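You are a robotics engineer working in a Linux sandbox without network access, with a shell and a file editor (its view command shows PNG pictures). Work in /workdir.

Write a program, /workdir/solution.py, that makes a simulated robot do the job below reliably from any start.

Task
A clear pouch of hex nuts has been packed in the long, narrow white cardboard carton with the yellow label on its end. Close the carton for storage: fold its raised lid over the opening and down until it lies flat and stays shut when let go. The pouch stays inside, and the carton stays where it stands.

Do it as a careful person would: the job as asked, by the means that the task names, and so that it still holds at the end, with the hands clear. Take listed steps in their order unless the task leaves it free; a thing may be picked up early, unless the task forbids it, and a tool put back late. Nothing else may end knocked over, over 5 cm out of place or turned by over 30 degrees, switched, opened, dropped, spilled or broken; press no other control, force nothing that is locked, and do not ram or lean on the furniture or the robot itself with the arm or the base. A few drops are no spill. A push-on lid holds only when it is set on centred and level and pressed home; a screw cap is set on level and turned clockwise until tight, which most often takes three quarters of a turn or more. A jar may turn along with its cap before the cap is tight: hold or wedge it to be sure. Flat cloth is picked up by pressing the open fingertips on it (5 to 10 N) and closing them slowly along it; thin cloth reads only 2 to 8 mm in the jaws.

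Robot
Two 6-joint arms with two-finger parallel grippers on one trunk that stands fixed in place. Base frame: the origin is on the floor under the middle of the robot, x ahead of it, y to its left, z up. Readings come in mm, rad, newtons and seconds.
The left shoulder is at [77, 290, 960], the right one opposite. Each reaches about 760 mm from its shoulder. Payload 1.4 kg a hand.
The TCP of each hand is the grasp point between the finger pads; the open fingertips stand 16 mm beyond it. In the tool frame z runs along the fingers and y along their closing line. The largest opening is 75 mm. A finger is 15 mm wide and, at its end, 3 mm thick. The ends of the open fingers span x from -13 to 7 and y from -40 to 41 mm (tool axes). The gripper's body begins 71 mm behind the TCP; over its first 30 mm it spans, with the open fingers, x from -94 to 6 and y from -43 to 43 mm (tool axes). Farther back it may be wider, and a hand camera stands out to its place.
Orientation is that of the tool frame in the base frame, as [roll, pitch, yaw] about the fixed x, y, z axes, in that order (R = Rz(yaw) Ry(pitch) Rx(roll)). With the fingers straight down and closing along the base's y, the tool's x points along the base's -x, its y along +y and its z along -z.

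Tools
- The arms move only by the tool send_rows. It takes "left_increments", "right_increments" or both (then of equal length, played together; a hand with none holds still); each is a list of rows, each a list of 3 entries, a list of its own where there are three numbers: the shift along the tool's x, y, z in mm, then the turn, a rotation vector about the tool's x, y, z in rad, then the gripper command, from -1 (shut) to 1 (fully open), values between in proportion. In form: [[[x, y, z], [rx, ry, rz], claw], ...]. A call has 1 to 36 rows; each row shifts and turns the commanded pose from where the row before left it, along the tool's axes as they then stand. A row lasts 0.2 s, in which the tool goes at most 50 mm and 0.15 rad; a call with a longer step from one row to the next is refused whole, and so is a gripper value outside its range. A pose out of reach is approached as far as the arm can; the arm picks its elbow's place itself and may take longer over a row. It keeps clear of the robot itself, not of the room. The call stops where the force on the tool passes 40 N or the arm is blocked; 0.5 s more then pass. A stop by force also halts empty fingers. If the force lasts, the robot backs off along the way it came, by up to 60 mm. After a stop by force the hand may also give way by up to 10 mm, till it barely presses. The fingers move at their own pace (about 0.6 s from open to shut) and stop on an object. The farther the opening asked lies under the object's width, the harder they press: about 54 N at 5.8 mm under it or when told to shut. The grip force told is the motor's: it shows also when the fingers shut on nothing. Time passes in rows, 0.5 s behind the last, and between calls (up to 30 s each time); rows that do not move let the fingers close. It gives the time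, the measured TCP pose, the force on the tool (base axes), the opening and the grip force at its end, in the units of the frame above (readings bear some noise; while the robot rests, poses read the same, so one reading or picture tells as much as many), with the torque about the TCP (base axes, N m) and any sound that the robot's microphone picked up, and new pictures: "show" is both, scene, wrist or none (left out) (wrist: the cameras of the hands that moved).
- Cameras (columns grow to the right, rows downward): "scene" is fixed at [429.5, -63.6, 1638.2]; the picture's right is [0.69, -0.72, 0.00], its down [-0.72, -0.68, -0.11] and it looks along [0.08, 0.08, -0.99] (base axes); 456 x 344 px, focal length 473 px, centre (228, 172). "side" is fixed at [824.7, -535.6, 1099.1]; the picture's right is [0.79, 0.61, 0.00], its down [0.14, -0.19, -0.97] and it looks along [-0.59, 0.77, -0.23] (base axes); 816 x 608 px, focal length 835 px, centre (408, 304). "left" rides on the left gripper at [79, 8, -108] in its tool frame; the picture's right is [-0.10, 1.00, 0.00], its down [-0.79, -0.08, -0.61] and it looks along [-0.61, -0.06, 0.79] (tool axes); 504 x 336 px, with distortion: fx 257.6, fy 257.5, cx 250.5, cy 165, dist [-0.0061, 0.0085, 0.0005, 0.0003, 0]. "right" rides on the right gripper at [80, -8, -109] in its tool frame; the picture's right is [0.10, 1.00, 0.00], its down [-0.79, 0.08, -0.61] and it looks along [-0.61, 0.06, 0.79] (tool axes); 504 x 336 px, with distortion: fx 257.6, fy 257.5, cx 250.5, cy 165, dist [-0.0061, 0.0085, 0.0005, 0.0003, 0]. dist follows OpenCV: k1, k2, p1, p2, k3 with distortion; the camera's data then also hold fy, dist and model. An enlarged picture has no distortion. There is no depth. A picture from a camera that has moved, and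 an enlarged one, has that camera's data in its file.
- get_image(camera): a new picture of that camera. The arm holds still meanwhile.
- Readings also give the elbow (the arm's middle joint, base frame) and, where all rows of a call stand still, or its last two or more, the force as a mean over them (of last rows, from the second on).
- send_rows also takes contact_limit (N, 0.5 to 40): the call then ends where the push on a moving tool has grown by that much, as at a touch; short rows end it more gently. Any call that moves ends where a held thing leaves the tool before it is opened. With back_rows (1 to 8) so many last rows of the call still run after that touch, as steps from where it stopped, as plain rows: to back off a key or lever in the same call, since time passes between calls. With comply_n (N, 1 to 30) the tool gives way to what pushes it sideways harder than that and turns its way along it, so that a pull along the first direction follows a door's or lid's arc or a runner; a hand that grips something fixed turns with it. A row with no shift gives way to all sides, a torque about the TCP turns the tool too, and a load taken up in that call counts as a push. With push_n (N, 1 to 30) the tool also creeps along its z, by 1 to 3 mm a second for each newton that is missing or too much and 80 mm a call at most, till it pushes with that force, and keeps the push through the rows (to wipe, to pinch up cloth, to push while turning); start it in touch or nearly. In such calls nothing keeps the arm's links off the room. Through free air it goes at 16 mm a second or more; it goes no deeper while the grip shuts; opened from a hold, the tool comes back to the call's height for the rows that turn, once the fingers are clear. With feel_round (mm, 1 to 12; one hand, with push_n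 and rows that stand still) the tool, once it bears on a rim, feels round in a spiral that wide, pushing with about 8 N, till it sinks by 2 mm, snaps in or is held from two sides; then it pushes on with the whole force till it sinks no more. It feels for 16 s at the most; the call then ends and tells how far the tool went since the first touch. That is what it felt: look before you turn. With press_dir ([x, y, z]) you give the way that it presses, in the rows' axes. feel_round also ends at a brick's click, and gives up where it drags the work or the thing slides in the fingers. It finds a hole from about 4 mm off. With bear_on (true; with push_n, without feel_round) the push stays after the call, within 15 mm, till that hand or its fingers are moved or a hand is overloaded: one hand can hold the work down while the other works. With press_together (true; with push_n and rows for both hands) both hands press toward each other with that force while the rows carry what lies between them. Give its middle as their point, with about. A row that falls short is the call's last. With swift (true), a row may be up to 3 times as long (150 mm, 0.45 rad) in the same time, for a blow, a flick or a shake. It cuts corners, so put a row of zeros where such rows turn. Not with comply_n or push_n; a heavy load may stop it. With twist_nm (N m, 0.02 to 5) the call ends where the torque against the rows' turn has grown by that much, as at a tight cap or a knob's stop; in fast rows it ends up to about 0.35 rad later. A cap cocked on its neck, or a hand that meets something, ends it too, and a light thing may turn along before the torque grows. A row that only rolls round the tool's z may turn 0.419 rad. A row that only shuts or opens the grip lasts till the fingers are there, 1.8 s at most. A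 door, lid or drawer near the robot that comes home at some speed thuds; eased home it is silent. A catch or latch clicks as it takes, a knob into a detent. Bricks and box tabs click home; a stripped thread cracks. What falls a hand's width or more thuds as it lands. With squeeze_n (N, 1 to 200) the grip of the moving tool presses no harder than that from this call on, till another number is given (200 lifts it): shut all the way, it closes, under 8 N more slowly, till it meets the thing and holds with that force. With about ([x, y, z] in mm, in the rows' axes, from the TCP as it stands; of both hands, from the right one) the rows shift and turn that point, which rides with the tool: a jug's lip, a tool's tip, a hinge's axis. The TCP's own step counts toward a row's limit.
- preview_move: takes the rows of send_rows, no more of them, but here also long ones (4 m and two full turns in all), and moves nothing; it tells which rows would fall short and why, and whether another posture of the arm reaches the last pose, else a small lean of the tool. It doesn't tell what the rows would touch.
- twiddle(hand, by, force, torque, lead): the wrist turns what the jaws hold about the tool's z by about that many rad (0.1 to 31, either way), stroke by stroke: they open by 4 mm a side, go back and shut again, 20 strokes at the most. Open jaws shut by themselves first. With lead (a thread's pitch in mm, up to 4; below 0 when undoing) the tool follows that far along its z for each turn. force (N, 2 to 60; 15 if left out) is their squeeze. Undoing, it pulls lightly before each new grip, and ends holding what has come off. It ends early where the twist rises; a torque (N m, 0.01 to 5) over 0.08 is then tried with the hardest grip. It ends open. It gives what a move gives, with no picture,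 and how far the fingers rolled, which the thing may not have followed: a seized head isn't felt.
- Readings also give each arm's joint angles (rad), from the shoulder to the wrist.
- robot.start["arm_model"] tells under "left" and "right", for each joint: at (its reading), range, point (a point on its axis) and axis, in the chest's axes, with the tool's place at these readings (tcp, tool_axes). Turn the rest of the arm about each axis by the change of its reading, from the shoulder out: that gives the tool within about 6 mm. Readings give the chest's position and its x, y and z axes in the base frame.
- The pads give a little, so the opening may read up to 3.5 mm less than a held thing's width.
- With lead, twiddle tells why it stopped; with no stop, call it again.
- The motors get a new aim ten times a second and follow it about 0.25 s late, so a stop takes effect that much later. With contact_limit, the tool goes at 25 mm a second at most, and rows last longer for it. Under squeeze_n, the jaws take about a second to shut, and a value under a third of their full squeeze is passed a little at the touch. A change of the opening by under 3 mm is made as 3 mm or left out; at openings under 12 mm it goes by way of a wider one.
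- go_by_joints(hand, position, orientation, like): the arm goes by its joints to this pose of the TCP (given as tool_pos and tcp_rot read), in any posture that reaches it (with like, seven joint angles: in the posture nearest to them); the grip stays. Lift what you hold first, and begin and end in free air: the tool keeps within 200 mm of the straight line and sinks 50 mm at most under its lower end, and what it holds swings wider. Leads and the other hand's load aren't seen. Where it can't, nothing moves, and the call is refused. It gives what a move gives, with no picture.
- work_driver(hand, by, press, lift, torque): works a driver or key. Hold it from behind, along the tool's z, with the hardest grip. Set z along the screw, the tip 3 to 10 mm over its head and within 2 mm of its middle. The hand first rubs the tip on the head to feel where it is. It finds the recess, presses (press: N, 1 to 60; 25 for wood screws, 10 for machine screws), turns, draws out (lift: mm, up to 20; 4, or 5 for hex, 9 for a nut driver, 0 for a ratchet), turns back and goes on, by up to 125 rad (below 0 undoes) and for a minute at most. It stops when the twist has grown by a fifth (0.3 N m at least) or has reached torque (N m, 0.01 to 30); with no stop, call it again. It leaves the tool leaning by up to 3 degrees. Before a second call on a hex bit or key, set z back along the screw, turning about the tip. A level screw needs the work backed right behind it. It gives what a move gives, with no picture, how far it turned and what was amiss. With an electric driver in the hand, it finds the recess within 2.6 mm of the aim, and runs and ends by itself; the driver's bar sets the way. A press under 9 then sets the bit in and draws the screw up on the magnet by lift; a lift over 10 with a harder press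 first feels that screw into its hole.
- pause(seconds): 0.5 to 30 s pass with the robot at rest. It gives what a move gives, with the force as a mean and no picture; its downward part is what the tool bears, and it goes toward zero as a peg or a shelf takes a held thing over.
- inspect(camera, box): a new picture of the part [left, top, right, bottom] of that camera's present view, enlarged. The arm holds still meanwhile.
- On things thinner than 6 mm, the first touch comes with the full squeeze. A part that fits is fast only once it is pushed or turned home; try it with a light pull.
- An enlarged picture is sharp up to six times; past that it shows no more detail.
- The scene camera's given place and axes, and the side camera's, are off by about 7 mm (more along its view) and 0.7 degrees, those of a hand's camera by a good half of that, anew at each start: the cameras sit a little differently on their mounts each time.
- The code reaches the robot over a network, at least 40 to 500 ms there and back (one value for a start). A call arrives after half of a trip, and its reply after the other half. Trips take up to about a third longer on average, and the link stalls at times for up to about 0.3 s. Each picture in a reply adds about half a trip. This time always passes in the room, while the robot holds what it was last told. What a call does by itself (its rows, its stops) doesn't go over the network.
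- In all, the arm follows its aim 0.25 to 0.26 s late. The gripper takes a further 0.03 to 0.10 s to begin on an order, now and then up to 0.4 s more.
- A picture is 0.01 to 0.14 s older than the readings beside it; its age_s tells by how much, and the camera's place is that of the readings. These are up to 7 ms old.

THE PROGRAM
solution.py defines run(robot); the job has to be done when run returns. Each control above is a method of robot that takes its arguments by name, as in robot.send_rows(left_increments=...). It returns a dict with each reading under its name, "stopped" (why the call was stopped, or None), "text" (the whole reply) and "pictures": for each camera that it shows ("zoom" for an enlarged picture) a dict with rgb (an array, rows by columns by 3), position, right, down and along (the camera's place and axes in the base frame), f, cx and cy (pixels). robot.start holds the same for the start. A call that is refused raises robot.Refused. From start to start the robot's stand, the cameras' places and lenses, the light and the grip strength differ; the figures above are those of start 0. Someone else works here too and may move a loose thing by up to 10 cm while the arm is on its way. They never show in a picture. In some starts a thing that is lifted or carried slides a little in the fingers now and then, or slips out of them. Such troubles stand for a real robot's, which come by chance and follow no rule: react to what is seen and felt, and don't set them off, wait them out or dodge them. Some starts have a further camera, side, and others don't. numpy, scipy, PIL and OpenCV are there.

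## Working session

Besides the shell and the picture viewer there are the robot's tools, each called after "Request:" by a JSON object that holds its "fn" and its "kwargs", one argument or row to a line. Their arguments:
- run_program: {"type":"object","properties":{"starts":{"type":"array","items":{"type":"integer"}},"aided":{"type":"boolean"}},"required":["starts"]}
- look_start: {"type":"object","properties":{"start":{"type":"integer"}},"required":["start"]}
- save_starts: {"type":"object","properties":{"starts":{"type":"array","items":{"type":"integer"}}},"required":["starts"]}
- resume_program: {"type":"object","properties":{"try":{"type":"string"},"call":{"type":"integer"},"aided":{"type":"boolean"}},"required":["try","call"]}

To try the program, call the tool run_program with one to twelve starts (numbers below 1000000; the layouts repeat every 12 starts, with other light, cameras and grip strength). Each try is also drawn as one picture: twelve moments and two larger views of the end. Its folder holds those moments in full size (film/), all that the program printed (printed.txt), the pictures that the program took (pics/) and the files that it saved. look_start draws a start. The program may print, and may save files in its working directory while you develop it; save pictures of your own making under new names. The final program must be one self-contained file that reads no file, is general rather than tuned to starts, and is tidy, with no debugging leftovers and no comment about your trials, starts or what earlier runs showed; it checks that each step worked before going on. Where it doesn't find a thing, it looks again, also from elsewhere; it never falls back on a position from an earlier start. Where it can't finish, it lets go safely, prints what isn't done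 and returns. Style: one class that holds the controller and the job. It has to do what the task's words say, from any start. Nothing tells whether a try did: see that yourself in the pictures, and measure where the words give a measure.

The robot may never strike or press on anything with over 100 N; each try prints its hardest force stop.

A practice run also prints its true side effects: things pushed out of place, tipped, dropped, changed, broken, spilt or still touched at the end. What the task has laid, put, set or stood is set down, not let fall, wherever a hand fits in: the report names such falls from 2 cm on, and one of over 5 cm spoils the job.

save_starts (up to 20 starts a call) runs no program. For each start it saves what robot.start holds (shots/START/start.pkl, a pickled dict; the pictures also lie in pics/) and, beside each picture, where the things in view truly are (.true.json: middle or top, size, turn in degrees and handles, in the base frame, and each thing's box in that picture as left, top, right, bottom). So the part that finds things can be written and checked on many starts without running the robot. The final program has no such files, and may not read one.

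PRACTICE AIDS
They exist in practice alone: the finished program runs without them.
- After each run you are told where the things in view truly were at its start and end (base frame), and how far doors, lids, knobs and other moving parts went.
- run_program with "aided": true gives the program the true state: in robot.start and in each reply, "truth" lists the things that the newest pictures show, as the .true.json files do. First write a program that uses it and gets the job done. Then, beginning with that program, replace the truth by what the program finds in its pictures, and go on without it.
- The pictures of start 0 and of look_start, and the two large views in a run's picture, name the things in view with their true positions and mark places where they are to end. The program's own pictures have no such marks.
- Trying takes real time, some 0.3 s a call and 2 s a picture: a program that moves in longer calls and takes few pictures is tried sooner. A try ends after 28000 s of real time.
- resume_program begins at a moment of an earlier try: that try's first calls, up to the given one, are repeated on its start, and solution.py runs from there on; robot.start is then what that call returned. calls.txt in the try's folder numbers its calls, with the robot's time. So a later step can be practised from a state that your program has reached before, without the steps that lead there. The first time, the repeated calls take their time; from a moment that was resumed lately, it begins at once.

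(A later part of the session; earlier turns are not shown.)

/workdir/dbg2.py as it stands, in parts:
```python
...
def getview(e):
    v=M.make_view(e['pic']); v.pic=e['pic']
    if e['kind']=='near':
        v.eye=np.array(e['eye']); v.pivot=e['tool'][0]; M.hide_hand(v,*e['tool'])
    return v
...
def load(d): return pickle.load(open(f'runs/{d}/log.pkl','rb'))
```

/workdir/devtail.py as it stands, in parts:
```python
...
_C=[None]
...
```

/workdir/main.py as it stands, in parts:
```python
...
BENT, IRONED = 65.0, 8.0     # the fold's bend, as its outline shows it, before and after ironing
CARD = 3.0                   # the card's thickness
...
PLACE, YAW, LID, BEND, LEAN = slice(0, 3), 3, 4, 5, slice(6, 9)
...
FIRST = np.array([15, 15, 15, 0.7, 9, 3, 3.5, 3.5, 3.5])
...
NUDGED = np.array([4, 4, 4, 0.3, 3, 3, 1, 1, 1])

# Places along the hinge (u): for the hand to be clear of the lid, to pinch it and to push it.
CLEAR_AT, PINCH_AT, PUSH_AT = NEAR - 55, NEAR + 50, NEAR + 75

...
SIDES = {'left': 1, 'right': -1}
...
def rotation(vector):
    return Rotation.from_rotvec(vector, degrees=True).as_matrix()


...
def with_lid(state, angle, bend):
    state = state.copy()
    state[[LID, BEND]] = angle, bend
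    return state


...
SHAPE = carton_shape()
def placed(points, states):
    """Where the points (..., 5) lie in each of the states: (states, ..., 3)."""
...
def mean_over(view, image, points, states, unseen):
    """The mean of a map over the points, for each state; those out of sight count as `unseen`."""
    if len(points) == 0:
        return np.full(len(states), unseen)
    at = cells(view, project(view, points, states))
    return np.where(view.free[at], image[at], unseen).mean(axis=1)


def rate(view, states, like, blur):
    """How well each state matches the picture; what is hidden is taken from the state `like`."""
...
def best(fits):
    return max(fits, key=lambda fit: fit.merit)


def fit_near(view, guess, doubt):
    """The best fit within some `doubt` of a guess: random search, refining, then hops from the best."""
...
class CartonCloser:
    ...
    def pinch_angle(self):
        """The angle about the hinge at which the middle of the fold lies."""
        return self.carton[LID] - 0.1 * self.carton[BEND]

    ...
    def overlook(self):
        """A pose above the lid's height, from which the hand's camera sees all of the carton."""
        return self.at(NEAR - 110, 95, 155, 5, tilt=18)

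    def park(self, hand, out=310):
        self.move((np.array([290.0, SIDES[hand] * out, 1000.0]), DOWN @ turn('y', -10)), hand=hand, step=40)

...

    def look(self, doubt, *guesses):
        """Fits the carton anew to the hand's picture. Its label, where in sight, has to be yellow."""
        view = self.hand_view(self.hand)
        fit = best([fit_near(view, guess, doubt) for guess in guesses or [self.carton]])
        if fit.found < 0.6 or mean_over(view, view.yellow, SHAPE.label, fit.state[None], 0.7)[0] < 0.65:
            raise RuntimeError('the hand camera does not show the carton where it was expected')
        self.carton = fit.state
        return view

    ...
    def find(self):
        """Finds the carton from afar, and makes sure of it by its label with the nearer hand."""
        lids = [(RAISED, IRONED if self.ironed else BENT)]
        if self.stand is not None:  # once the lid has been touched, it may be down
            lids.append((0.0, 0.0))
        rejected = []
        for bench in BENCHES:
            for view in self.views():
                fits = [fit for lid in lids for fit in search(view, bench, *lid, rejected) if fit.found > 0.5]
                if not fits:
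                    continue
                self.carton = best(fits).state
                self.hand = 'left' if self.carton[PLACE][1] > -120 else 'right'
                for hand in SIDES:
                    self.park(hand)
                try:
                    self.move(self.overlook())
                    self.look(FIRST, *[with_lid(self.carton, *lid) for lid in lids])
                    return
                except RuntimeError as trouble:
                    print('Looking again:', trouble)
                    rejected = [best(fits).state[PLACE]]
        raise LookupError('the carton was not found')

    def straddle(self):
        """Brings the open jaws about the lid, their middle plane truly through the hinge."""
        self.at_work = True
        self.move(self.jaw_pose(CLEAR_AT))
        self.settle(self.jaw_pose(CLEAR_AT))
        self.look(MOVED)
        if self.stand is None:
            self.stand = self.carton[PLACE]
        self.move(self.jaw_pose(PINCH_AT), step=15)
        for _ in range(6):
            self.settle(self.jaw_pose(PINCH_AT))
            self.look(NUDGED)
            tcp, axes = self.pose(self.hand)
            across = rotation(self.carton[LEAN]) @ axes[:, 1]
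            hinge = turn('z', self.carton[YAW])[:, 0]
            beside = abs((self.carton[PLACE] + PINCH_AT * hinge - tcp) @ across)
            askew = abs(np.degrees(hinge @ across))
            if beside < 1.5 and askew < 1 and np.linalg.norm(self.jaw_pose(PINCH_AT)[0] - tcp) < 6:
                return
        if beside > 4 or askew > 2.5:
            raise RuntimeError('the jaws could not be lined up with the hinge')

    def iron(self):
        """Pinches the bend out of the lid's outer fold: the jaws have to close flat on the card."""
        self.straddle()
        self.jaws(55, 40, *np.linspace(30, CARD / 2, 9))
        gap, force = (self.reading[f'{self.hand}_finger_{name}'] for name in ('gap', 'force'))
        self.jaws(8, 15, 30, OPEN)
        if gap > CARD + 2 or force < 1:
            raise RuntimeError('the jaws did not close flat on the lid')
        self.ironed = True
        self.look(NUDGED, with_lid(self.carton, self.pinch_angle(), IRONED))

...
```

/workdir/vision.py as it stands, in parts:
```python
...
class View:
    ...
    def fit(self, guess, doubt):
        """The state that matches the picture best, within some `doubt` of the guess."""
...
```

```bash
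cd /workdir; nproc; cat > tmp/t3.py <<'EOF'
import sys; sys.path.insert(0,'/workdir')
from dbg2 import *
from multiprocessing import Pool
cv2.setNumThreads(1)
def job(a):
    d,k=a
    L=[e for e in load(d) if e['kind']=='near']; e=L[k]; v=getview(e)
    rng=np.random.default_rng(hash(d)%1000+k); out=[]
    for t in range(8):
        r=rng.uniform(10,100); th=rng.uniform(0,2*np.pi)
        g=e['guess'].copy(); g[:2]+=r*np.array([np.cos(th),np.sin(th)]); g[3]+=rng.normal(0,5)*(t%2)
        f=M.fit_near(v,g,e['doubt'])
        yel=M.mean_over(v,v.yellow,M.SHAPE.label,f.state[None],.7)[0]
        raw=M.rate(v,f.state[None],f.state,1)[0]
        # how far the lid's near top corner lies off in the hand's frame
        P=np.array([[M.NEAR,0,0,70,0],[M.NEAR+50,0,0,70,0],[M.NEAR+50,0,0,0,0]],float)
        def loc(s): return (M.placed(P,s[None])[0]-v.pivot)@M.rotation(s[M.LEAN])
        err=np.abs(loc(f.state)-loc(e['state'])).max()
        out.append((k,r,g[3]-e['guess'][3],err,f.found,yel,raw,f.merit,M.rate(v,e['state'][None],e['state'],1)[0]))
    return out
if __name__=='__main__':
    ds=['011_start%d'%s for s in range(20,29)]
    with Pool(8) as p: R=np.array(sum(p.map(job,[(d,k) for d in ds for k in (0,1,2)]),[]))
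    np.save('tmp/t3.npy',R)
    np.set_printoptions(precision=2)
    for k in (0,1,2):
        A=R[R[:,0]==k]; acc=(A[:,4]>=.6)&(A[:,5]>=.65)
        print('look',k,'n',len(A),'accepted',acc.sum(),'of them wrong(>12mm)',(acc&(A[:,3]>12)).sum(),'true raw',A[:,8].min(),A[:,8].max())
        print(A[acc&(A[:,3]>12)][:,1:8])
EOF
time OMP_NUM_THREADS=1 python3 tmp/t3.py
```

```text
2
look 0 n 72 accepted 72 of them wrong(>12mm) 4 true raw 0.8455966711044312 0.9574623703956604
[[80.96  0.   67.26  0.7   0.98  0.78  0.97]
 [99.65  0.   68.45  0.78  0.94  0.74  0.94]
 [80.03  4.07 15.99  0.79  0.98  0.86  1.01]
 [78.25 -6.74 48.45  0.74  0.91  0.73  0.92]]
look 1 n 72 accepted 54 of them wrong(>12mm) 22 true raw 0.8058270812034607 0.8770914673805237
[[74.46  0.   45.42  0.68  0.71  0.54  0.7 ]
 [44.06  3.86 22.08  0.73  0.74  0.61  0.77]
 [61.39  0.   27.94  0.69  0.99  0.69  0.81]
 [91.18 -4.37 79.39  0.71  1.    0.65  0.78]
 [95.74  0.   66.51  0.65  0.7   0.35  0.54]
 [54.59 -0.71 29.48  0.66  0.98  0.68  0.82]
 [68.51  0.   38.23  0.66  0.66  0.56  0.73]
 [48.65  4.36 25.63  0.69  0.74  0.57  0.74]
 [94.99  0.   66.14  0.68  0.7   0.35  0.54]
 [93.3   0.   58.47  0.75  0.68  0.39  0.56]
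 [71.59  0.12 55.73  0.65  0.75  0.61  0.76]
 [93.42  0.   77.8   0.73  0.75  0.53  0.71]
 [93.68 -2.12 94.21  0.78  0.7   0.42  0.62]
 [60.36  0.   29.43  0.63  0.94  0.68  0.8 ]
 [48.91 -3.33 16.54  0.7   0.75  0.58  0.75]
 [45.1   7.51 38.16  0.65  0.73  0.53  0.69]
 [54.55 -7.81 24.61  0.66  0.97  0.69  0.82]
 [85.53  4.86 70.47  0.69  0.7   0.36  0.55]
 [85.44  0.   77.96  0.74  0.7   0.44  0.64]
 [95.06  1.83 76.28  0.7   0.7   0.33  0.54]
 [77.52  0.   58.06  0.65  0.74  0.6   0.76]
 [77.68  0.   72.72  0.69  0.7   0.33  0.53]]
look 2 n 72 accepted 46 of them wrong(>12mm) 36 true raw 0.5827670693397522 0.650395929813385
[[30.16  1.01 27.32  0.8   0.7   0.48  0.71]
 [17.78  0.   14.76  0.85  0.7   0.59  0.84]
 [25.27  5.71 39.99  0.72  0.7   0.37  0.58]
 [45.47  0.   35.18  0.71  0.7   0.54  0.7 ]
 [46.07  0.21 32.71  0.68  0.7   0.38  0.55]
 [36.04  0.   20.31  0.71  0.7   0.5   0.63]
 [30.25 -1.63 28.33  0.79  0.7   0.52  0.74]
 [32.06  0.   22.26  0.83  0.7   0.61  0.82]
 [97.65  0.   95.51  0.92  0.7   0.47  0.71]
 [34.3   0.   28.87  0.81  0.7   0.56  0.78]
 [63.91  0.   65.68  0.63  0.7   0.34  0.52]
 [69.82  0.   61.16  0.61  0.7   0.33  0.5 ]
 [39.82 -3.35 38.46  0.65  0.7   0.5   0.69]
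 [52.78  9.52 53.06  0.74  0.7   0.39  0.61]
 [74.88 -7.82 68.84  0.62  0.66  0.33  0.47]
 [60.56  0.   56.29  0.62  0.66  0.48  0.65]
 [39.25  0.   31.13  0.73  0.7   0.37  0.54]
 [10.18 -2.18 12.63  0.78  0.7   0.62  0.84]
 [67.34  0.   75.85  0.76  0.7   0.35  0.54]
 [86.36  0.   84.85  0.69  0.7   0.34  0.55]
 [55.13  0.   53.75  0.86  0.7   0.46  0.71]
 [36.49  2.2  34.54  0.68  0.7   0.36  0.53]
 [50.85  0.   49.38  0.78  0.7   0.49  0.71]
 [19.96 -8.95 21.94  0.64  0.7   0.45  0.63]
 [48.78  0.   59.42  0.68  0.7   0.34  0.54]
 [75.87 10.8  57.76  0.65  0.7   0.32  0.52]
 [65.49  1.06 61.02  0.79  0.7   0.44  0.65]
 [57.15  0.   67.27  0.64  0.7   0.35  0.49]
 [81.13  0.   74.75  0.76  0.7   0.34  0.56]
 [82.36  3.69 95.78  0.6   0.7   0.33  0.5 ]
 [50.94  0.   48.26  0.8   0.7   0.47  0.7 ]
 [99.46  5.45 83.25  0.63  0.7   0.29  0.46]
 [23.59  0.   20.02  0.76  0.7   0.58  0.8 ]
 [22.69 -1.72 17.7   0.83  0.7   0.52  0.75]
 [82.2   0.   73.98  0.65  0.66  0.31  0.5 ]
 [96.44  0.   96.5   0.77  0.7   0.37  0.6 ]]
real	3m20.301s
user	6m1.027s
sys	0m9.753s
```

```bash
cd /workdir; python3 - <<'EOF'
s=open('main.py').read()
def rep(a,b):
    global s
    assert s.count(a)==1,(a,s.count(a)); s=s.replace(a,b)
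rep('''    def look(self, doubt, *guesses):
''','''    def look(self, doubt, *guesses, least=WHOLE_IN_VIEW):
''')
rep('''        if fit.found < 0.6 or mean_over(view, view.yellow, SHAPE.label, fit.state[None], 0.7)[0] < 0.65:
''','''        yellow = mean_over(view, view.yellow, SHAPE.label, fit.state[None], 0.7)[0]
        if fit.merit < least or fit.found < 0.6 or yellow < 0.6:
''')
rep('''            self.look(NUDGED)
''','''            self.look(NUDGED, least=PART_IN_VIEW)
''')
rep("self.look(NUDGED, with_lid(self.carton, self.pinch_angle(), IRONED))","self.look(NUDGED, with_lid(self.carton, self.pinch_angle(), IRONED), least=PART_IN_VIEW)")
rep('''
# Places along the hinge''','''
# The least merit of a fit that is believed, by how much of the carton the hand's camera sees.
WHOLE_IN_VIEW, PART_IN_VIEW = 0.87, 0.68

# Places along the hinge''')
rep('''                self.carton = best(fits).state
                self.hand = 'left' if self.carton[PLACE][1] > -120 else 'right'
                for hand in SIDES:
                    self.park(hand)
                try:
                    self.move(self.overlook())
                    self.look(FIRST, *[with_lid(self.carton, *lid) for lid in lids])
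                    return
''','''                self.carton = best(fits).state
                try:
                    self.approach(lids)
                    return
''')
rep('''    def straddle(self):
''','''    def approach(self, lids):
        """Looks at the carton from before its label, until a look bears out the one before."""
        self.hand = 'left' if self.carton[PLACE][1] > -120 else 'right'
        for hand in SIDES:
            self.park(hand)
        for _ in range(4):
            before = self.carton
            self.move(self.overlook())
            self.look(FIRST, *[with_lid(before, *lid) for lid in lids])
            if np.linalg.norm((self.carton - before)[PLACE]) < 15:
                return
        raise RuntimeError("the hand camera's looks do not agree")

    def straddle(self):
''')
rep("np.linspace(30, CARD / 2, 9)","np.linspace(30, CARD - 0.7, 9)")
rep("if gap > CARD + 2 or force < 1:","if abs(gap - CARD) > 2.3 or force < 1:")
rep("\"\"\"Finds the carton from afar, and makes sure of it by its label with the nearer hand.\"\"\"","\"\"\"Finds the carton from afar, and makes sure of it with the nearer hand's camera.\"\"\"")
open('main.py','w').write(s)
EOF
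cat > devfault.py <<'EOF'

# ---- fault injection, chosen by the start's scene-camera position
_se2=search
_STATE={'n':0}
def _mode(robot):
    import json
    table=json.loads('''%s''')
    return table.get('%%.1f'%%robot.start['pictures']['scene']['position'][0])
def search(view,*a):
    fs=_se2(view,*a); m=_STATE['mode']; _STATE['n']+=1
    if m=='shift' and _STATE['n']==1:
        for f in fs: f.state[:2]+=[55,-60]
    if m=='shift2' and _STATE['n']==1:
        for f in fs: f.state[:2]+=[-40,85]
    fixed=not hasattr(view,'_hand')
    if m=='handview' and fixed: return []
    if m=='side' and (not fixed or view.eye[2]>1400): return []
    return fs
class _Fault(_Dev):
    def hand_view(s,h):
        v=super().hand_view(h); v._hand=1; return v
    def move(s,*a,**k):
        super().move(*a,**k)
    def straddle(s):
        if _STATE['mode']=='late' and not _STATE.get('done'):
            _STATE['done']=1; s.carton=s.carton+np.r_[-45,40,np.zeros(7)]
        super().straddle()
    def iron(s):
        if _STATE['mode']=='noiron': s.ironed=True; s.stand=s.carton[:3]; return
        super().iron()
    def fold_over(s):
        super().fold_over()
        if _STATE['mode']=='down' and not _STATE.get('done'):
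            _STATE['done']=1; raise RuntimeError('injected')
    def __setattr__(s,k,v):
        if k=='hand' and _STATE['mode']=='right': v='right'
        object.__setattr__(s,k,v)
def run(robot):
    _STATE['mode']=_mode(robot); print('MODE',_STATE['mode'])
    _C[0]=_Fault(robot); _C[0].run()
EOF
cat > mkfault.py <<'EOF'
import pickle,json,sys
t={}
for a in sys.argv[1:]:
    n,m=a.split(':'); st=pickle.load(open(f'shots/{n}/start.pkl','rb'))
    t['%.1f'%st['pictures']['scene']['position'][0]]=m; print(n,m,list(st['pictures']))
open('solution.py','w').write(open('main.py').read()+open('devtail.py').read()+open('devfault.py').read()%json.dumps(t))
EOF
python3 mkfault.py 3:shift 4:shift2 6:late 7:handview 8:noiron 9:right 10:down 0:side; python3 -c "import solution"
```

```text
3 shift ['scene', 'right', 'left', 'side']
4 shift2 ['scene', 'right', 'left', 'side']
6 late ['scene', 'right', 'left', 'side']
7 handview ['scene', 'right', 'left', 'side']
8 noiron ['scene', 'right', 'left', 'side']
9 right ['scene', 'right', 'left', 'side']
10 down ['scene', 'right', 'left', 'side']
0 side ['scene', 'right', 'left', 'side']
```

Request:
{"fn": "run_program", "kwargs": {
  "starts": [3,4,6,7,8,9,10,0],
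  "aided": true
}}

```text
start 3: the program ran to its end; ended at 133 s after 58 calls; force stops 0; side effects: none; picture: runs/012_start3/film.png
truly, at the start (base frame, mm): carton lid middle [591.0, -5.0, 844.0], turned to 110.0 degrees (shut 0.0, open 240.0); green tie wire middle [505.0, 71.0, 758.0]; gun lever middle [504.0, 123.0, 753.0], turned to -0.0 degrees (shut 0.0, open 20.0); red marked die middle [491.0, -237.0, 757.0], turned -90.0 degrees; outer fold of the carton lid middle [589.0, 1.0, 891.0], turned to 0.7 degrees (shut -58.0, open 150.0); orange marked die middle [491.0, -273.0, 757.0], turned -90.0 degrees; wire hook middle [529.0, 163.0, 751.0], turned -56.0 degrees; termination gun middle [522.0, 127.0, 753.0], turned -90.0 degrees; crimp tool handle middle [539.0, -217.0, 759.0], turned to -0.0 degrees (shut 0.0, open 13.0); yellow marked die middle [490.0, -348.0, 757.0], turned -90.0 degrees; red jumper wire middle [531.0, -89.0, 745.0]; crimp tool case middle [527.0, -306.0, 755.0], turned -90.0 degrees; clamp screw middle [547.0, 251.0, 756.0], turned to -0.0 degrees (shut 0.0, open 360.0); locator die middle [482.0, -387.0, 757.0], turned -90.0 degrees; crimp gauge middle [566.0, -240.0, 753.0], turned -84.0 degrees; phone carton middle [593.0, -71.0, 775.0], turned -90.0 degrees
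truly, at the end (base frame, mm): carton lid middle [593.0, -59.0, 808.0], turned to 0.1 degrees (shut 0.0, open 240.0); yellow marked die middle [490.0, -348.0, 757.0], turned -90.0 degrees; orange marked die middle [491.0, -273.0, 757.0], turned -90.0 degrees; locator die middle [482.0, -387.0, 757.0], turned -90.0 degrees; red marked die middle [491.0, -237.0, 757.0], turned -90.0 degrees; crimp tool case middle [527.0, -306.0, 755.0], turned -90.0 degrees; spare screw packet middle [517.0, -422.0, 757.0], turned -90.0 degrees; small hex key middle [493.0, -452.0, 752.0], turned -90.0 degrees; clamp screw middle [547.0, 251.0, 756.0], turned to -0.0 degrees (shut 0.0, open 360.0); crimp tool handle middle [539.0, -217.0, 759.0], turned to -0.0 degrees (shut 0.0, open 13.0); wire hook middle [529.0, 163.0, 751.0], turned -56.0 degrees; crimp ram middle [555.0, -405.0, 758.0], slid to -0.0 (shut 0.0, open 4.0); gun lever middle [504.0, 123.0, 753.0], turned to -0.0 degrees (shut 0.0, open 20.0); crimp tool middle [572.0, -305.0, 759.0], turned -90.0 degrees; crimp gauge middle [566.0, -240.0, 753.0], turned -84.0 degrees; green tie wire middle [505.0, 71.0, 758.0]
truly, parts that move: carton lid turns from 0 (shut) to 240 (open) degrees: 110 at the start, 0.1 to 110 on the way, 0.1 at the end; gun lever turns from 0 (shut) to 20 (open) degrees: -0 at the start, -0 to -0 on the way, -0 at the end; outer fold of the carton lid turns from -58 (shut) to 150 (open) degrees: 0.7 at the start, -58.5 to 0.7 on the way, -58.5 at the end; crimp tool handle turns from 0 (shut) to 13 (open) degrees: -0 at the start, -0 to -0 on the way, -0 at the end; clamp screw turns from 0 (shut) to 360 (open) degrees: -0 at the start, -0 to -0 on the way, -0 at the end; clamp pad slides from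 12 (shut) to -36 (open) mm: -0 at the start, -0 to -0 on the way, -0 at the end; crimp ram slides from 0 (shut) to 4 (open) mm: -0 at the start, -0 to -0 on the way, -0 at the end; case lid turns from 0 (shut) to 137 (open) degrees: 137 at the start, 137 to 137 on the way, 137 at the end
MODE shift
Looking again: the hand camera does not show the carton where it was expected
The carton is shut.

start 4: the program ran to its end; ended at 120 s after 47 calls; force stops 0; side effects: none; picture: runs/012_start4/film.png
truly, at the start (base frame, mm): carton lid middle [641.0, 95.0, 844.0], turned to 110.0 degrees (shut 0.0, open 240.0); green tie wire middle [555.0, 171.0, 758.0]; gun lever middle [554.0, 223.0, 753.0], turned to -0.0 degrees (shut 0.0, open 20.0); outer fold of the carton lid middle [639.0, 101.0, 891.0], turned to 0.7 degrees (shut -58.0, open 150.0); red marked die middle [541.0, -137.0, 757.0], turned -90.0 degrees; orange marked die middle [541.0, -173.0, 757.0], turned -90.0 degrees; termination gun middle [572.0, 227.0, 753.0], turned -90.0 degrees; wire hook middle [579.0, 263.0, 751.0], turned -56.0 degrees; red jumper wire middle [581.0, 11.0, 745.0]; yellow marked die middle [540.0, -248.0, 757.0], turned -90.0 degrees; crimp tool handle middle [589.0, -117.0, 759.0], turned to -0.0 degrees (shut 0.0, open 13.0); crimp tool case middle [577.0, -205.0, 755.0], turned -90.0 degrees; locator die middle [532.0, -287.0, 757.0], turned -90.0 degrees; phone carton middle [643.0, 29.0, 775.0], turned -90.0 degrees; crimp gauge middle [616.0, -140.0, 753.0], turned -84.0 degrees; clamp screw middle [597.0, 351.0, 756.0], turned to -0.0 degrees (shut 0.0, open 360.0)
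truly, at the end (base frame, mm): carton lid middle [643.0, 41.0, 808.0], turned to 0.1 degrees (shut 0.0, open 240.0); locator die middle [532.0, -287.0, 757.0], turned -90.0 degrees; yellow marked die middle [540.0, -248.0, 757.0], turned -90.0 degrees; small hex key middle [543.0, -352.0, 752.0], turned -90.0 degrees; spare screw packet middle [567.0, -322.0, 757.0], turned -90.0 degrees; gun lever middle [554.0, 223.0, 753.0], turned to -0.0 degrees (shut 0.0, open 20.0); orange marked die middle [541.0, -173.0, 757.0], turned -90.0 degrees; wire hook middle [579.0, 263.0, 751.0], turned -56.0 degrees; green tie wire middle [555.0, 171.0, 758.0]; red marked die middle [541.0, -137.0, 757.0], turned -90.0 degrees; clamp screw middle [597.0, 351.0, 756.0], turned to -0.0 degrees (shut 0.0, open 360.0); crimp tool case middle [577.0, -206.0, 755.0], turned -90.0 degrees; crimp ram middle [605.0, -304.0, 758.0], slid to -0.0 (shut 0.0, open 4.0); termination gun middle [572.0, 227.0, 753.0], turned -90.0 degrees; crimp tool middle [622.0, -205.0, 759.0], turned -90.0 degrees; crimp tool handle middle [589.0, -117.0, 759.0], turned to -0.0 degrees (shut 0.0, open 13.0)
truly, parts that move: carton lid turns from 0 (shut) to 240 (open) degrees: 110 at the start, 0.1 to 110 on the way, 0.1 at the end; gun lever turns from 0 (shut) to 20 (open) degrees: -0 at the start, -0 to -0 on the way, -0 at the end; outer fold of the carton lid turns from -58 (shut) to 150 (open) degrees: 0.7 at the start, -58.5 to 0.7 on the way, -58.5 at the end; crimp tool handle turns from 0 (shut) to 13 (open) degrees: -0 at the start, -0 to -0 on the way, -0 at the end; clamp screw turns from 0 (shut) to 360 (open) degrees: -0 at the start, -0 to -0 on the way, -0 at the end; crimp ram slides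 from 0 (shut) to 4 (open) mm: -0 at the start, -0 to -0 on the way, -0 at the end; gun lever turns from 0 (shut) to 20 (open) degrees: -0 at the start, -0 to -0 on the way, -0 at the end; gun lever turns from 0 (shut) to 20 (open) degrees: -0 at the start, -0 to -0 on the way, -0 at the end
MODE shift2
The carton is shut.

start 6: the program ran to its end; ended at 135 s after 54 calls; force stops 0; side effects: none; picture: runs/012_start6/film.png
truly, at the start (base frame, mm): carton lid middle [591.0, -5.0, 844.0], turned to 110.0 degrees (shut 0.0, open 240.0); red marked die middle [491.0, -237.0, 757.0], turned -90.0 degrees; orange marked die middle [491.0, -273.0, 757.0], turned -90.0 degrees; outer fold of the carton lid middle [589.0, 1.0, 891.0], turned to 0.7 degrees (shut -58.0, open 150.0); red jumper wire middle [531.0, -89.0, 745.0]; crimp tool handle middle [539.0, -217.0, 759.0], turned to -0.0 degrees (shut 0.0, open 13.0); green tie wire middle [505.0, 71.0, 758.0]; gun lever middle [504.0, 123.0, 753.0], turned to -0.0 degrees (shut 0.0, open 20.0); yellow marked die middle [490.0, -348.0, 757.0], turned -90.0 degrees; crimp tool case middle [527.0, -306.0, 755.0], turned -90.0 degrees; crimp gauge middle [566.0, -240.0, 753.0], turned -84.0 degrees; phone carton middle [593.0, -71.0, 775.0], turned -90.0 degrees; wire hook middle [529.0, 163.0, 751.0], turned -56.0 degrees; locator die middle [482.0, -387.0, 757.0], turned -90.0 degrees; termination gun middle [522.0, 127.0, 753.0], turned -90.0 degrees; crimp tool middle [572.0, -305.0, 759.0], turned -90.0 degrees
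truly, at the end (base frame, mm): carton lid middle [592.0, -59.0, 808.0], turned to 0.1 degrees (shut 0.0, open 240.0); yellow marked die middle [490.0, -348.0, 757.0], turned -90.0 degrees; orange marked die middle [491.0, -273.0, 757.0], turned -90.0 degrees; locator die middle [482.0, -387.0, 757.0], turned -90.0 degrees; red marked die middle [491.0, -237.0, 757.0], turned -90.0 degrees; crimp tool case middle [527.0, -306.0, 755.0], turned -90.0 degrees; spare screw packet middle [517.0, -422.0, 757.0], turned -90.0 degrees; small hex key middle [493.0, -452.0, 752.0], turned -90.0 degrees; clamp screw middle [547.0, 251.0, 756.0], turned to -0.0 degrees (shut 0.0, open 360.0); crimp tool handle middle [539.0, -217.0, 759.0], turned to -0.0 degrees (shut 0.0, open 13.0); crimp ram middle [555.0, -405.0, 758.0], slid to -0.0 (shut 0.0, open 4.0); wire hook middle [529.0, 163.0, 751.0], turned -56.0 degrees; crimp tool middle [572.0, -305.0, 759.0], turned -90.0 degrees; gun lever middle [504.0, 123.0, 753.0], turned to -0.0 degrees (shut 0.0, open 20.0); crimp gauge middle [566.0, -240.0, 753.0], turned -84.0 degrees; green tie wire middle [505.0, 71.0, 758.0]
truly, parts that move: carton lid turns from 0 (shut) to 240 (open) degrees: 110 at the start, 0.1 to 110 on the way, 0.1 at the end; outer fold of the carton lid turns from -58 (shut) to 150 (open) degrees: 0.7 at the start, -58.5 to 0.7 on the way, -58.5 at the end; crimp tool handle turns from 0 (shut) to 13 (open) degrees: -0 at the start, -0 to -0 on the way, -0 at the end; gun lever turns from 0 (shut) to 20 (open) degrees: -0 at the start, -0 to -0 on the way, -0 at the end; clamp screw turns from 0 (shut) to 360 (open) degrees: -0 at the start, -0 to -0 on the way, -0 at the end; crimp ram slides from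 0 (shut) to 4 (open) mm: -0 at the start, -0 to -0 on the way, -0 at the end; gun lever turns from 0 (shut) to 20 (open) degrees: -0 at the start, -0 to -0 on the way, -0 at the end; gun lever turns from 0 (shut) to 20 (open) degrees: -0 at the start, -0 to -0 on the way, -0 at the end
MODE late
Setback: the hand camera does not show the carton where it was expected
The carton is shut.

start 7: the program ran to its end; ended at 131 s after 48 calls; force stops 0; side effects: none; picture: runs/012_start7/film.png
truly, at the start (base frame, mm): carton lid middle [641.0, 95.0, 844.0], turned to 110.0 degrees (shut 0.0, open 240.0); green tie wire middle [555.0, 171.0, 758.0]; outer fold of the carton lid middle [639.0, 101.0, 891.0], turned to 0.7 degrees (shut -58.0, open 150.0); gun lever middle [554.0, 223.0, 753.0], turned to -0.0 degrees (shut 0.0, open 20.0); red marked die middle [541.0, -137.0, 757.0], turned -90.0 degrees; orange marked die middle [541.0, -173.0, 757.0], turned -90.0 degrees; termination gun middle [572.0, 227.0, 753.0], turned -90.0 degrees; wire hook middle [579.0, 263.0, 751.0], turned -56.0 degrees; red jumper wire middle [581.0, 11.0, 745.0]; crimp tool handle middle [589.0, -118.0, 759.0], turned to -0.0 degrees (shut 0.0, open 13.0); yellow marked die middle [540.0, -248.0, 757.0], turned -90.0 degrees; crimp tool case middle [577.0, -206.0, 755.0], turned -90.0 degrees; locator die middle [532.0, -287.0, 757.0], turned -90.0 degrees; phone carton middle [643.0, 29.0, 775.0], turned -90.0 degrees; crimp gauge middle [616.0, -140.0, 753.0], turned -84.0 degrees; clamp screw middle [597.0, 351.0, 756.0], turned to -0.0 degrees (shut 0.0, open 360.0)
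truly, at the end (base frame, mm): carton lid middle [641.0, 41.0, 808.0], turned to 0.1 degrees (shut 0.0, open 240.0); locator die middle [532.0, -287.0, 757.0], turned -90.0 degrees; yellow marked die middle [540.0, -248.0, 757.0], turned -90.0 degrees; small hex key middle [543.0, -352.0, 752.0], turned -90.0 degrees; spare screw packet middle [567.0, -322.0, 757.0], turned -90.0 degrees; gun lever middle [554.0, 223.0, 753.0], turned to -0.0 degrees (shut 0.0, open 20.0); orange marked die middle [541.0, -173.0, 757.0], turned -90.0 degrees; wire hook middle [579.0, 263.0, 751.0], turned -56.0 degrees; green tie wire middle [555.0, 171.0, 758.0]; red marked die middle [541.0, -137.0, 757.0], turned -90.0 degrees; clamp screw middle [597.0, 351.0, 756.0], turned to -0.0 degrees (shut 0.0, open 360.0); crimp tool case middle [577.0, -206.0, 755.0], turned -90.0 degrees; crimp ram middle [605.0, -305.0, 758.0], slid to -0.0 (shut 0.0, open 4.0); termination gun middle [572.0, 227.0, 753.0], turned -90.0 degrees; crimp tool middle [622.0, -205.0, 759.0], turned -90.0 degrees; crimp tool handle middle [589.0, -118.0, 759.0], turned to -0.0 degrees (shut 0.0, open 13.0)
truly, parts that move: carton lid turns from 0 (shut) to 240 (open) degrees: 110 at the start, 0.1 to 110 on the way, 0.1 at the end; outer fold of the carton lid turns from -58 (shut) to 150 (open) degrees: 0.7 at the start, -58.5 to 0.7 on the way, -58.5 at the end; gun lever turns from 0 (shut) to 20 (open) degrees: -0 at the start, -0 to -0 on the way, -0 at the end; crimp tool handle turns from 0 (shut) to 13 (open) degrees: -0 at the start, -0 to -0 on the way, -0 at the end; clamp screw turns from 0 (shut) to 360 (open) degrees: -0 at the start, -0 to -0 on the way, -0 at the end; crimp ram slides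 from 0 (shut) to 4 (open) mm: -0 at the start, -0 to -0 on the way, -0 at the end; gun lever turns from 0 (shut) to 20 (open) degrees: -0 at the start, -0 to -0 on the way, -0 at the end; gun lever turns from 0 (shut) to 20 (open) degrees: -0 at the start, -0 to -0 on the way, -0 at the end
MODE handview
The carton is shut.

start 8: the program ran to its end; ended at 287 s after 123 calls; force stops 0; side effects: none; picture: runs/012_start8/film.png
truly, at the start (base frame, mm): carton lid middle [591.0, 45.0, 844.0], turned to 110.0 degrees (shut 0.0, open 240.0); red marked die middle [491.0, -187.0, 757.0], turned -90.0 degrees; orange marked die middle [491.0, -223.0, 757.0], turned -90.0 degrees; crimp tool handle middle [539.0, -167.0, 759.0], turned to -0.0 degrees (shut 0.0, open 13.0); yellow marked die middle [490.0, -298.0, 757.0], turned -90.0 degrees; outer fold of the carton lid middle [589.0, 51.0, 891.0], turned to 0.7 degrees (shut -58.0, open 150.0); green tie wire middle [505.0, 121.0, 758.0]; crimp tool case middle [527.0, -256.0, 755.0], turned -90.0 degrees; gun lever middle [504.0, 173.0, 753.0], turned to -0.0 degrees (shut 0.0, open 20.0); locator die middle [482.0, -337.0, 757.0], turned -90.0 degrees; red jumper wire middle [531.0, -39.0, 745.0]; crimp gauge middle [566.0, -190.0, 753.0], turned -84.0 degrees; wire hook middle [529.0, 213.0, 751.0], turned -56.0 degrees; termination gun middle [522.0, 177.0, 753.0], turned -90.0 degrees; crimp tool middle [572.0, -255.0, 759.0], turned -90.0 degrees; spare screw packet middle [517.0, -372.0, 757.0], turned -90.0 degrees
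truly, at the end (base frame, mm): carton lid middle [577.0, 10.0, 808.0], turned to -0.0 degrees (shut 0.0, open 240.0); locator die middle [482.0, -337.0, 757.0], turned -90.0 degrees; yellow marked die middle [490.0, -298.0, 757.0], turned -90.0 degrees; orange marked die middle [491.0, -223.0, 757.0], turned -90.0 degrees; small hex key middle [493.0, -402.0, 752.0], turned -90.0 degrees; spare screw packet middle [517.0, -372.0, 757.0], turned -90.0 degrees; red marked die middle [491.0, -187.0, 757.0], turned -90.0 degrees; crimp tool case middle [527.0, -256.0, 755.0], turned -90.0 degrees; gun lever middle [504.0, 173.0, 753.0], turned to -0.0 degrees (shut 0.0, open 20.0); clamp screw middle [547.0, 301.0, 756.0], turned to -0.0 degrees (shut 0.0, open 360.0); wire hook middle [529.0, 213.0, 751.0], turned -56.0 degrees; crimp ram middle [555.0, -355.0, 758.0], slid to -0.0 (shut 0.0, open 4.0); green tie wire middle [505.0, 121.0, 758.0]; crimp tool middle [572.0, -255.0, 759.0], turned -90.0 degrees; crimp tool handle middle [539.0, -168.0, 759.0], turned to -0.0 degrees (shut 0.0, open 13.0); termination gun middle [522.0, 177.0, 753.0], turned -90.0 degrees
truly, parts that move: carton lid turns from 0 (shut) to 240 (open) degrees: 110 at the start, -0 to 110 on the way, -0 at the end; crimp tool handle turns from 0 (shut) to 13 (open) degrees: -0 at the start, -0 to -0 on the way, -0 at the end; outer fold of the carton lid turns from -58 (shut) to 150 (open) degrees: 0.7 at the start, -21.3 to 11.1 on the way, 11.1 at the end; gun lever turns from 0 (shut) to 20 (open) degrees: -0 at the start, -0 to -0 on the way, -0 at the end; clamp screw turns from 0 (shut) to 360 (open) degrees: -0 at the start, -0 to -0 on the way, -0 at the end; crimp ram slides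 from 0 (shut) to 4 (open) mm: -0 at the start, -0 to -0 on the way, -0 at the end; gun lever turns from 0 (shut) to 20 (open) degrees: -0 at the start, -0 to -0 on the way, -0 at the end; gun lever turns from 0 (shut) to 20 (open) degrees: -0 at the start, -0 to -0 on the way, -0 at the end
MODE noiron
Setback: the lid does not lie flat
The carton is shut, but it stands about 31 mm from where it stood.

start 9: the program ran to its end; ended at 105 s after 39 calls; force stops 0; side effects: none; picture: runs/012_start9/film.png
truly, at the start (base frame, mm): carton lid middle [591.0, -5.0, 844.0], turned to 110.0 degrees (shut 0.0, open 240.0); red marked die middle [491.0, -237.0, 757.0], turned -90.0 degrees; orange marked die middle [491.0, -273.0, 757.0], turned -90.0 degrees; crimp tool handle middle [539.0, -217.0, 759.0], turned to -0.0 degrees (shut 0.0, open 13.0); red jumper wire middle [531.0, -89.0, 745.0]; outer fold of the carton lid middle [589.0, 1.0, 891.0], turned to 0.7 degrees (shut -58.0, open 150.0); yellow marked die middle [490.0, -348.0, 757.0], turned -90.0 degrees; green tie wire middle [505.0, 71.0, 758.0]; gun lever middle [504.0, 123.0, 753.0], turned to -0.0 degrees (shut 0.0, open 20.0); crimp tool case middle [527.0, -306.0, 755.0], turned -90.0 degrees; crimp gauge middle [566.0, -240.0, 753.0], turned -84.0 degrees; locator die middle [482.0, -387.0, 757.0], turned -90.0 degrees; phone carton middle [593.0, -71.0, 775.0], turned -90.0 degrees; wire hook middle [529.0, 163.0, 751.0], turned -56.0 degrees; termination gun middle [522.0, 127.0, 753.0], turned -90.0 degrees; crimp tool middle [572.0, -305.0, 759.0], turned -90.0 degrees
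truly, at the end (base frame, mm): carton lid middle [591.0, -59.0, 808.0], turned to 0.1 degrees (shut 0.0, open 240.0); yellow marked die middle [490.0, -348.0, 757.0], turned -90.0 degrees; orange marked die middle [491.0, -273.0, 757.0], turned -90.0 degrees; locator die middle [482.0, -387.0, 757.0], turned -90.0 degrees; red marked die middle [491.0, -237.0, 757.0], turned -90.0 degrees; crimp tool case middle [527.0, -306.0, 755.0], turned -90.0 degrees; spare screw packet middle [517.0, -422.0, 757.0], turned -90.0 degrees; small hex key middle [493.0, -452.0, 752.0], turned -90.0 degrees; crimp tool handle middle [539.0, -217.0, 759.0], turned to -0.0 degrees (shut 0.0, open 13.0); clamp screw middle [547.0, 251.0, 756.0], turned to -0.0 degrees (shut 0.0, open 360.0); crimp ram middle [555.0, -405.0, 758.0], slid to -0.0 (shut 0.0, open 4.0); crimp tool middle [572.0, -305.0, 759.0], turned -90.0 degrees; crimp gauge middle [566.0, -240.0, 753.0], turned -84.0 degrees; wire hook middle [529.0, 163.0, 751.0], turned -56.0 degrees; gun lever middle [504.0, 123.0, 753.0], turned to -0.0 degrees (shut 0.0, open 20.0); outer fold of the carton lid middle [590.0, -110.0, 809.0], turned to -58.5 degrees (shut -58.0, open 150.0)
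truly, parts that move: carton lid turns from 0 (shut) to 240 (open) degrees: 110 at the start, 0.1 to 110 on the way, 0.1 at the end; crimp tool handle turns from 0 (shut) to 13 (open) degrees: -0 at the start, -0 to -0 on the way, -0 at the end; outer fold of the carton lid turns from -58 (shut) to 150 (open) degrees: 0.7 at the start, -58.5 to 0.7 on the way, -58.5 at the end; gun lever turns from 0 (shut) to 20 (open) degrees: -0 at the start, -0 to -0 on the way, -0 at the end; clamp screw turns from 0 (shut) to 360 (open) degrees: -0 at the start, -0 to -0 on the way, -0 at the end; crimp ram slides from 0 (shut) to 4 (open) mm: -0 at the start, -0 to -0 on the way, -0 at the end; gun lever turns from 0 (shut) to 20 (open) degrees: -0 at the start, -0 to -0 on the way, -0 at the end; gun lever turns from 0 (shut) to 20 (open) degrees: -0 at the start, -0 to -0 on the way, -0 at the end
MODE right
The carton is shut.

start 10: the program ran to its end; ended at 135 s after 45 calls; force stops 0; side effects: none; picture: runs/012_start10/film.png
truly, at the start (base frame, mm): carton lid middle [641.0, 95.0, 844.0], turned to 110.0 degrees (shut 0.0, open 240.0); green tie wire middle [555.0, 171.0, 758.0]; gun lever middle [554.0, 223.0, 753.0], turned to -0.0 degrees (shut 0.0, open 20.0); red marked die middle [541.0, -137.0, 757.0], turned -90.0 degrees; orange marked die middle [541.0, -173.0, 757.0], turned -90.0 degrees; outer fold of the carton lid middle [639.0, 101.0, 891.0], turned to 0.7 degrees (shut -58.0, open 150.0); wire hook middle [579.0, 263.0, 751.0], turned -56.0 degrees; yellow marked die middle [540.0, -248.0, 757.0], turned -90.0 degrees; termination gun middle [572.0, 227.0, 753.0], turned -90.0 degrees; crimp tool handle middle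 [589.0, -118.0, 759.0], turned to -0.0 degrees (shut 0.0, open 13.0); locator die middle [532.0, -287.0, 757.0], turned -90.0 degrees; crimp tool case middle [577.0, -206.0, 755.0], turned -90.0 degrees; clamp screw middle [597.0, 351.0, 756.0], turned to -0.0 degrees (shut 0.0, open 360.0); crimp gauge middle [616.0, -140.0, 753.0], turned -84.0 degrees; red jumper wire middle [581.0, 11.0, 745.0]; spare screw packet middle [567.0, -322.0, 757.0], turned -90.0 degrees
truly, at the end (base frame, mm): carton lid middle [642.0, 41.0, 808.0], turned to 0.1 degrees (shut 0.0, open 240.0); locator die middle [532.0, -287.0, 757.0], turned -90.0 degrees; yellow marked die middle [540.0, -248.0, 757.0], turned -90.0 degrees; small hex key middle [543.0, -352.0, 752.0], turned -90.0 degrees; spare screw packet middle [567.0, -322.0, 757.0], turned -90.0 degrees; gun lever middle [554.0, 223.0, 753.0], turned to -0.0 degrees (shut 0.0, open 20.0); orange marked die middle [541.0, -173.0, 757.0], turned -90.0 degrees; wire hook middle [579.0, 263.0, 751.0], turned -56.0 degrees; green tie wire middle [555.0, 171.0, 758.0]; red marked die middle [541.0, -137.0, 757.0], turned -90.0 degrees; crimp tool case middle [577.0, -206.0, 755.0], turned -90.0 degrees; clamp screw middle [597.0, 351.0, 756.0], turned to -0.0 degrees (shut 0.0, open 360.0); crimp ram middle [605.0, -305.0, 758.0], slid to -0.0 (shut 0.0, open 4.0); termination gun middle [572.0, 227.0, 753.0], turned -90.0 degrees; crimp tool middle [622.0, -205.0, 759.0], turned -90.0 degrees; crimp tool handle middle [589.0, -118.0, 759.0], turned to -0.0 degrees (shut 0.0, open 13.0)
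truly, parts that move: carton lid turns from 0 (shut) to 240 (open) degrees: 110 at the start, 0.1 to 110 on the way, 0.1 at the end; gun lever turns from 0 (shut) to 20 (open) degrees: -0 at the start, -0 to -0 on the way, -0 at the end; outer fold of the carton lid turns from -58 (shut) to 150 (open) degrees: 0.7 at the start, -58.5 to 0.7 on the way, -58.5 at the end; crimp tool handle turns from 0 (shut) to 13 (open) degrees: -0 at the start, -0 to -0 on the way, -0 at the end; clamp screw turns from 0 (shut) to 360 (open) degrees: -0 at the start, -0 to -0 on the way, -0 at the end; crimp ram slides from 0 (shut) to 4 (open) mm: -0 at the start, -0 to -0 on the way, -0 at the end; gun lever turns from 0 (shut) to 20 (open) degrees: -0 at the start, -0 to -0 on the way, -0 at the end; gun lever turns from 0 (shut) to 20 (open) degrees: -0 at the start, -0 to -0 on the way, -0 at the end
MODE down
Setback: injected
The carton is shut.

start 0: the program ran to its end; ended at 148 s after 52 calls; force stops 0; side effects: none; picture: runs/012_start0/film.png
truly, at the start (base frame, mm): carton lid middle [591.0, -5.0, 844.0], turned to 110.0 degrees (shut 0.0, open 240.0); gun lever middle [504.0, 123.0, 753.0], turned to -0.0 degrees (shut 0.0, open 20.0); green tie wire middle [505.0, 71.0, 758.0]; red marked die middle [491.0, -237.0, 757.0], turned -90.0 degrees; wire hook middle [529.0, 163.0, 751.0], turned -56.0 degrees; outer fold of the carton lid middle [589.0, 1.0, 891.0], turned to 0.7 degrees (shut -58.0, open 150.0); termination gun middle [522.0, 127.0, 753.0], turned -90.0 degrees; orange marked die middle [491.0, -273.0, 757.0], turned -90.0 degrees; red jumper wire middle [531.0, -89.0, 745.0]; crimp tool handle middle [539.0, -217.0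, 759.0], turned to -0.0 degrees (shut 0.0, open 13.0); clamp screw middle [547.0, 251.0, 756.0], turned to -0.0 degrees (shut 0.0, open 360.0); yellow marked die middle [490.0, -348.0, 757.0], turned -90.0 degrees; crimp gauge middle [566.0, -240.0, 753.0], turned -84.0 degrees; phone carton middle [593.0, -71.0, 775.0], turned -90.0 degrees; crimp tool case middle [527.0, -306.0, 755.0], turned -90.0 degrees; locator die middle [482.0, -387.0, 757.0], turned -90.0 degrees
truly, at the end (base frame, mm): carton lid middle [591.0, -56.0, 808.0], turned to 0.1 degrees (shut 0.0, open 240.0); yellow marked die middle [490.0, -348.0, 757.0], turned -90.0 degrees; orange marked die middle [491.0, -273.0, 757.0], turned -90.0 degrees; locator die middle [482.0, -387.0, 757.0], turned -90.0 degrees; red marked die middle [491.0, -237.0, 757.0], turned -90.0 degrees; crimp tool case middle [527.0, -306.0, 755.0], turned -90.0 degrees; spare screw packet middle [517.0, -422.0, 757.0], turned -90.0 degrees; clamp screw middle [547.0, 251.0, 756.0], turned to -0.0 degrees (shut 0.0, open 360.0); small hex key middle [493.0, -452.0, 752.0], turned -90.0 degrees; crimp tool handle middle [539.0, -217.0, 759.0], turned to -0.0 degrees (shut 0.0, open 13.0); wire hook middle [529.0, 163.0, 751.0], turned -56.0 degrees; crimp ram middle [555.0, -405.0, 758.0], slid to -0.0 (shut 0.0, open 4.0); gun lever middle [504.0, 123.0, 753.0], turned to -0.0 degrees (shut 0.0, open 20.0); crimp tool middle [572.0, -305.0, 759.0], turned -90.0 degrees; crimp gauge middle [566.0, -240.0, 753.0], turned -84.0 degrees; green tie wire middle [505.0, 71.0, 758.0]
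truly, parts that move: carton lid turns from 0 (shut) to 240 (open) degrees: 110 at the start, 0.1 to 110 on the way, 0.1 at the end; gun lever turns from 0 (shut) to 20 (open) degrees: -0 at the start, -0 to -0 on the way, -0 at the end; outer fold of the carton lid turns from -58 (shut) to 150 (open) degrees: 0.7 at the start, -58.5 to 0.7 on the way, -58.5 at the end; crimp tool handle turns from 0 (shut) to 13 (open) degrees: -0 at the start, -0 to -0 on the way, -0 at the end; clamp screw turns from 0 (shut) to 360 (open) degrees: -0 at the start, -0 to -0 on the way, -0 at the end; crimp ram slides from 0 (shut) to 4 (open) mm: -0 at the start, -0 to -0 on the way, -0 at the end; clamp pad slides from 12 (shut) to -36 (open) mm: -0 at the start, -0 to -0 on the way, -0 at the end; gun lever turns from 0 (shut) to 20 (open) degrees: -0 at the start, -0 to -0 on the way, -0 at the end
MODE side
The carton is shut.
```

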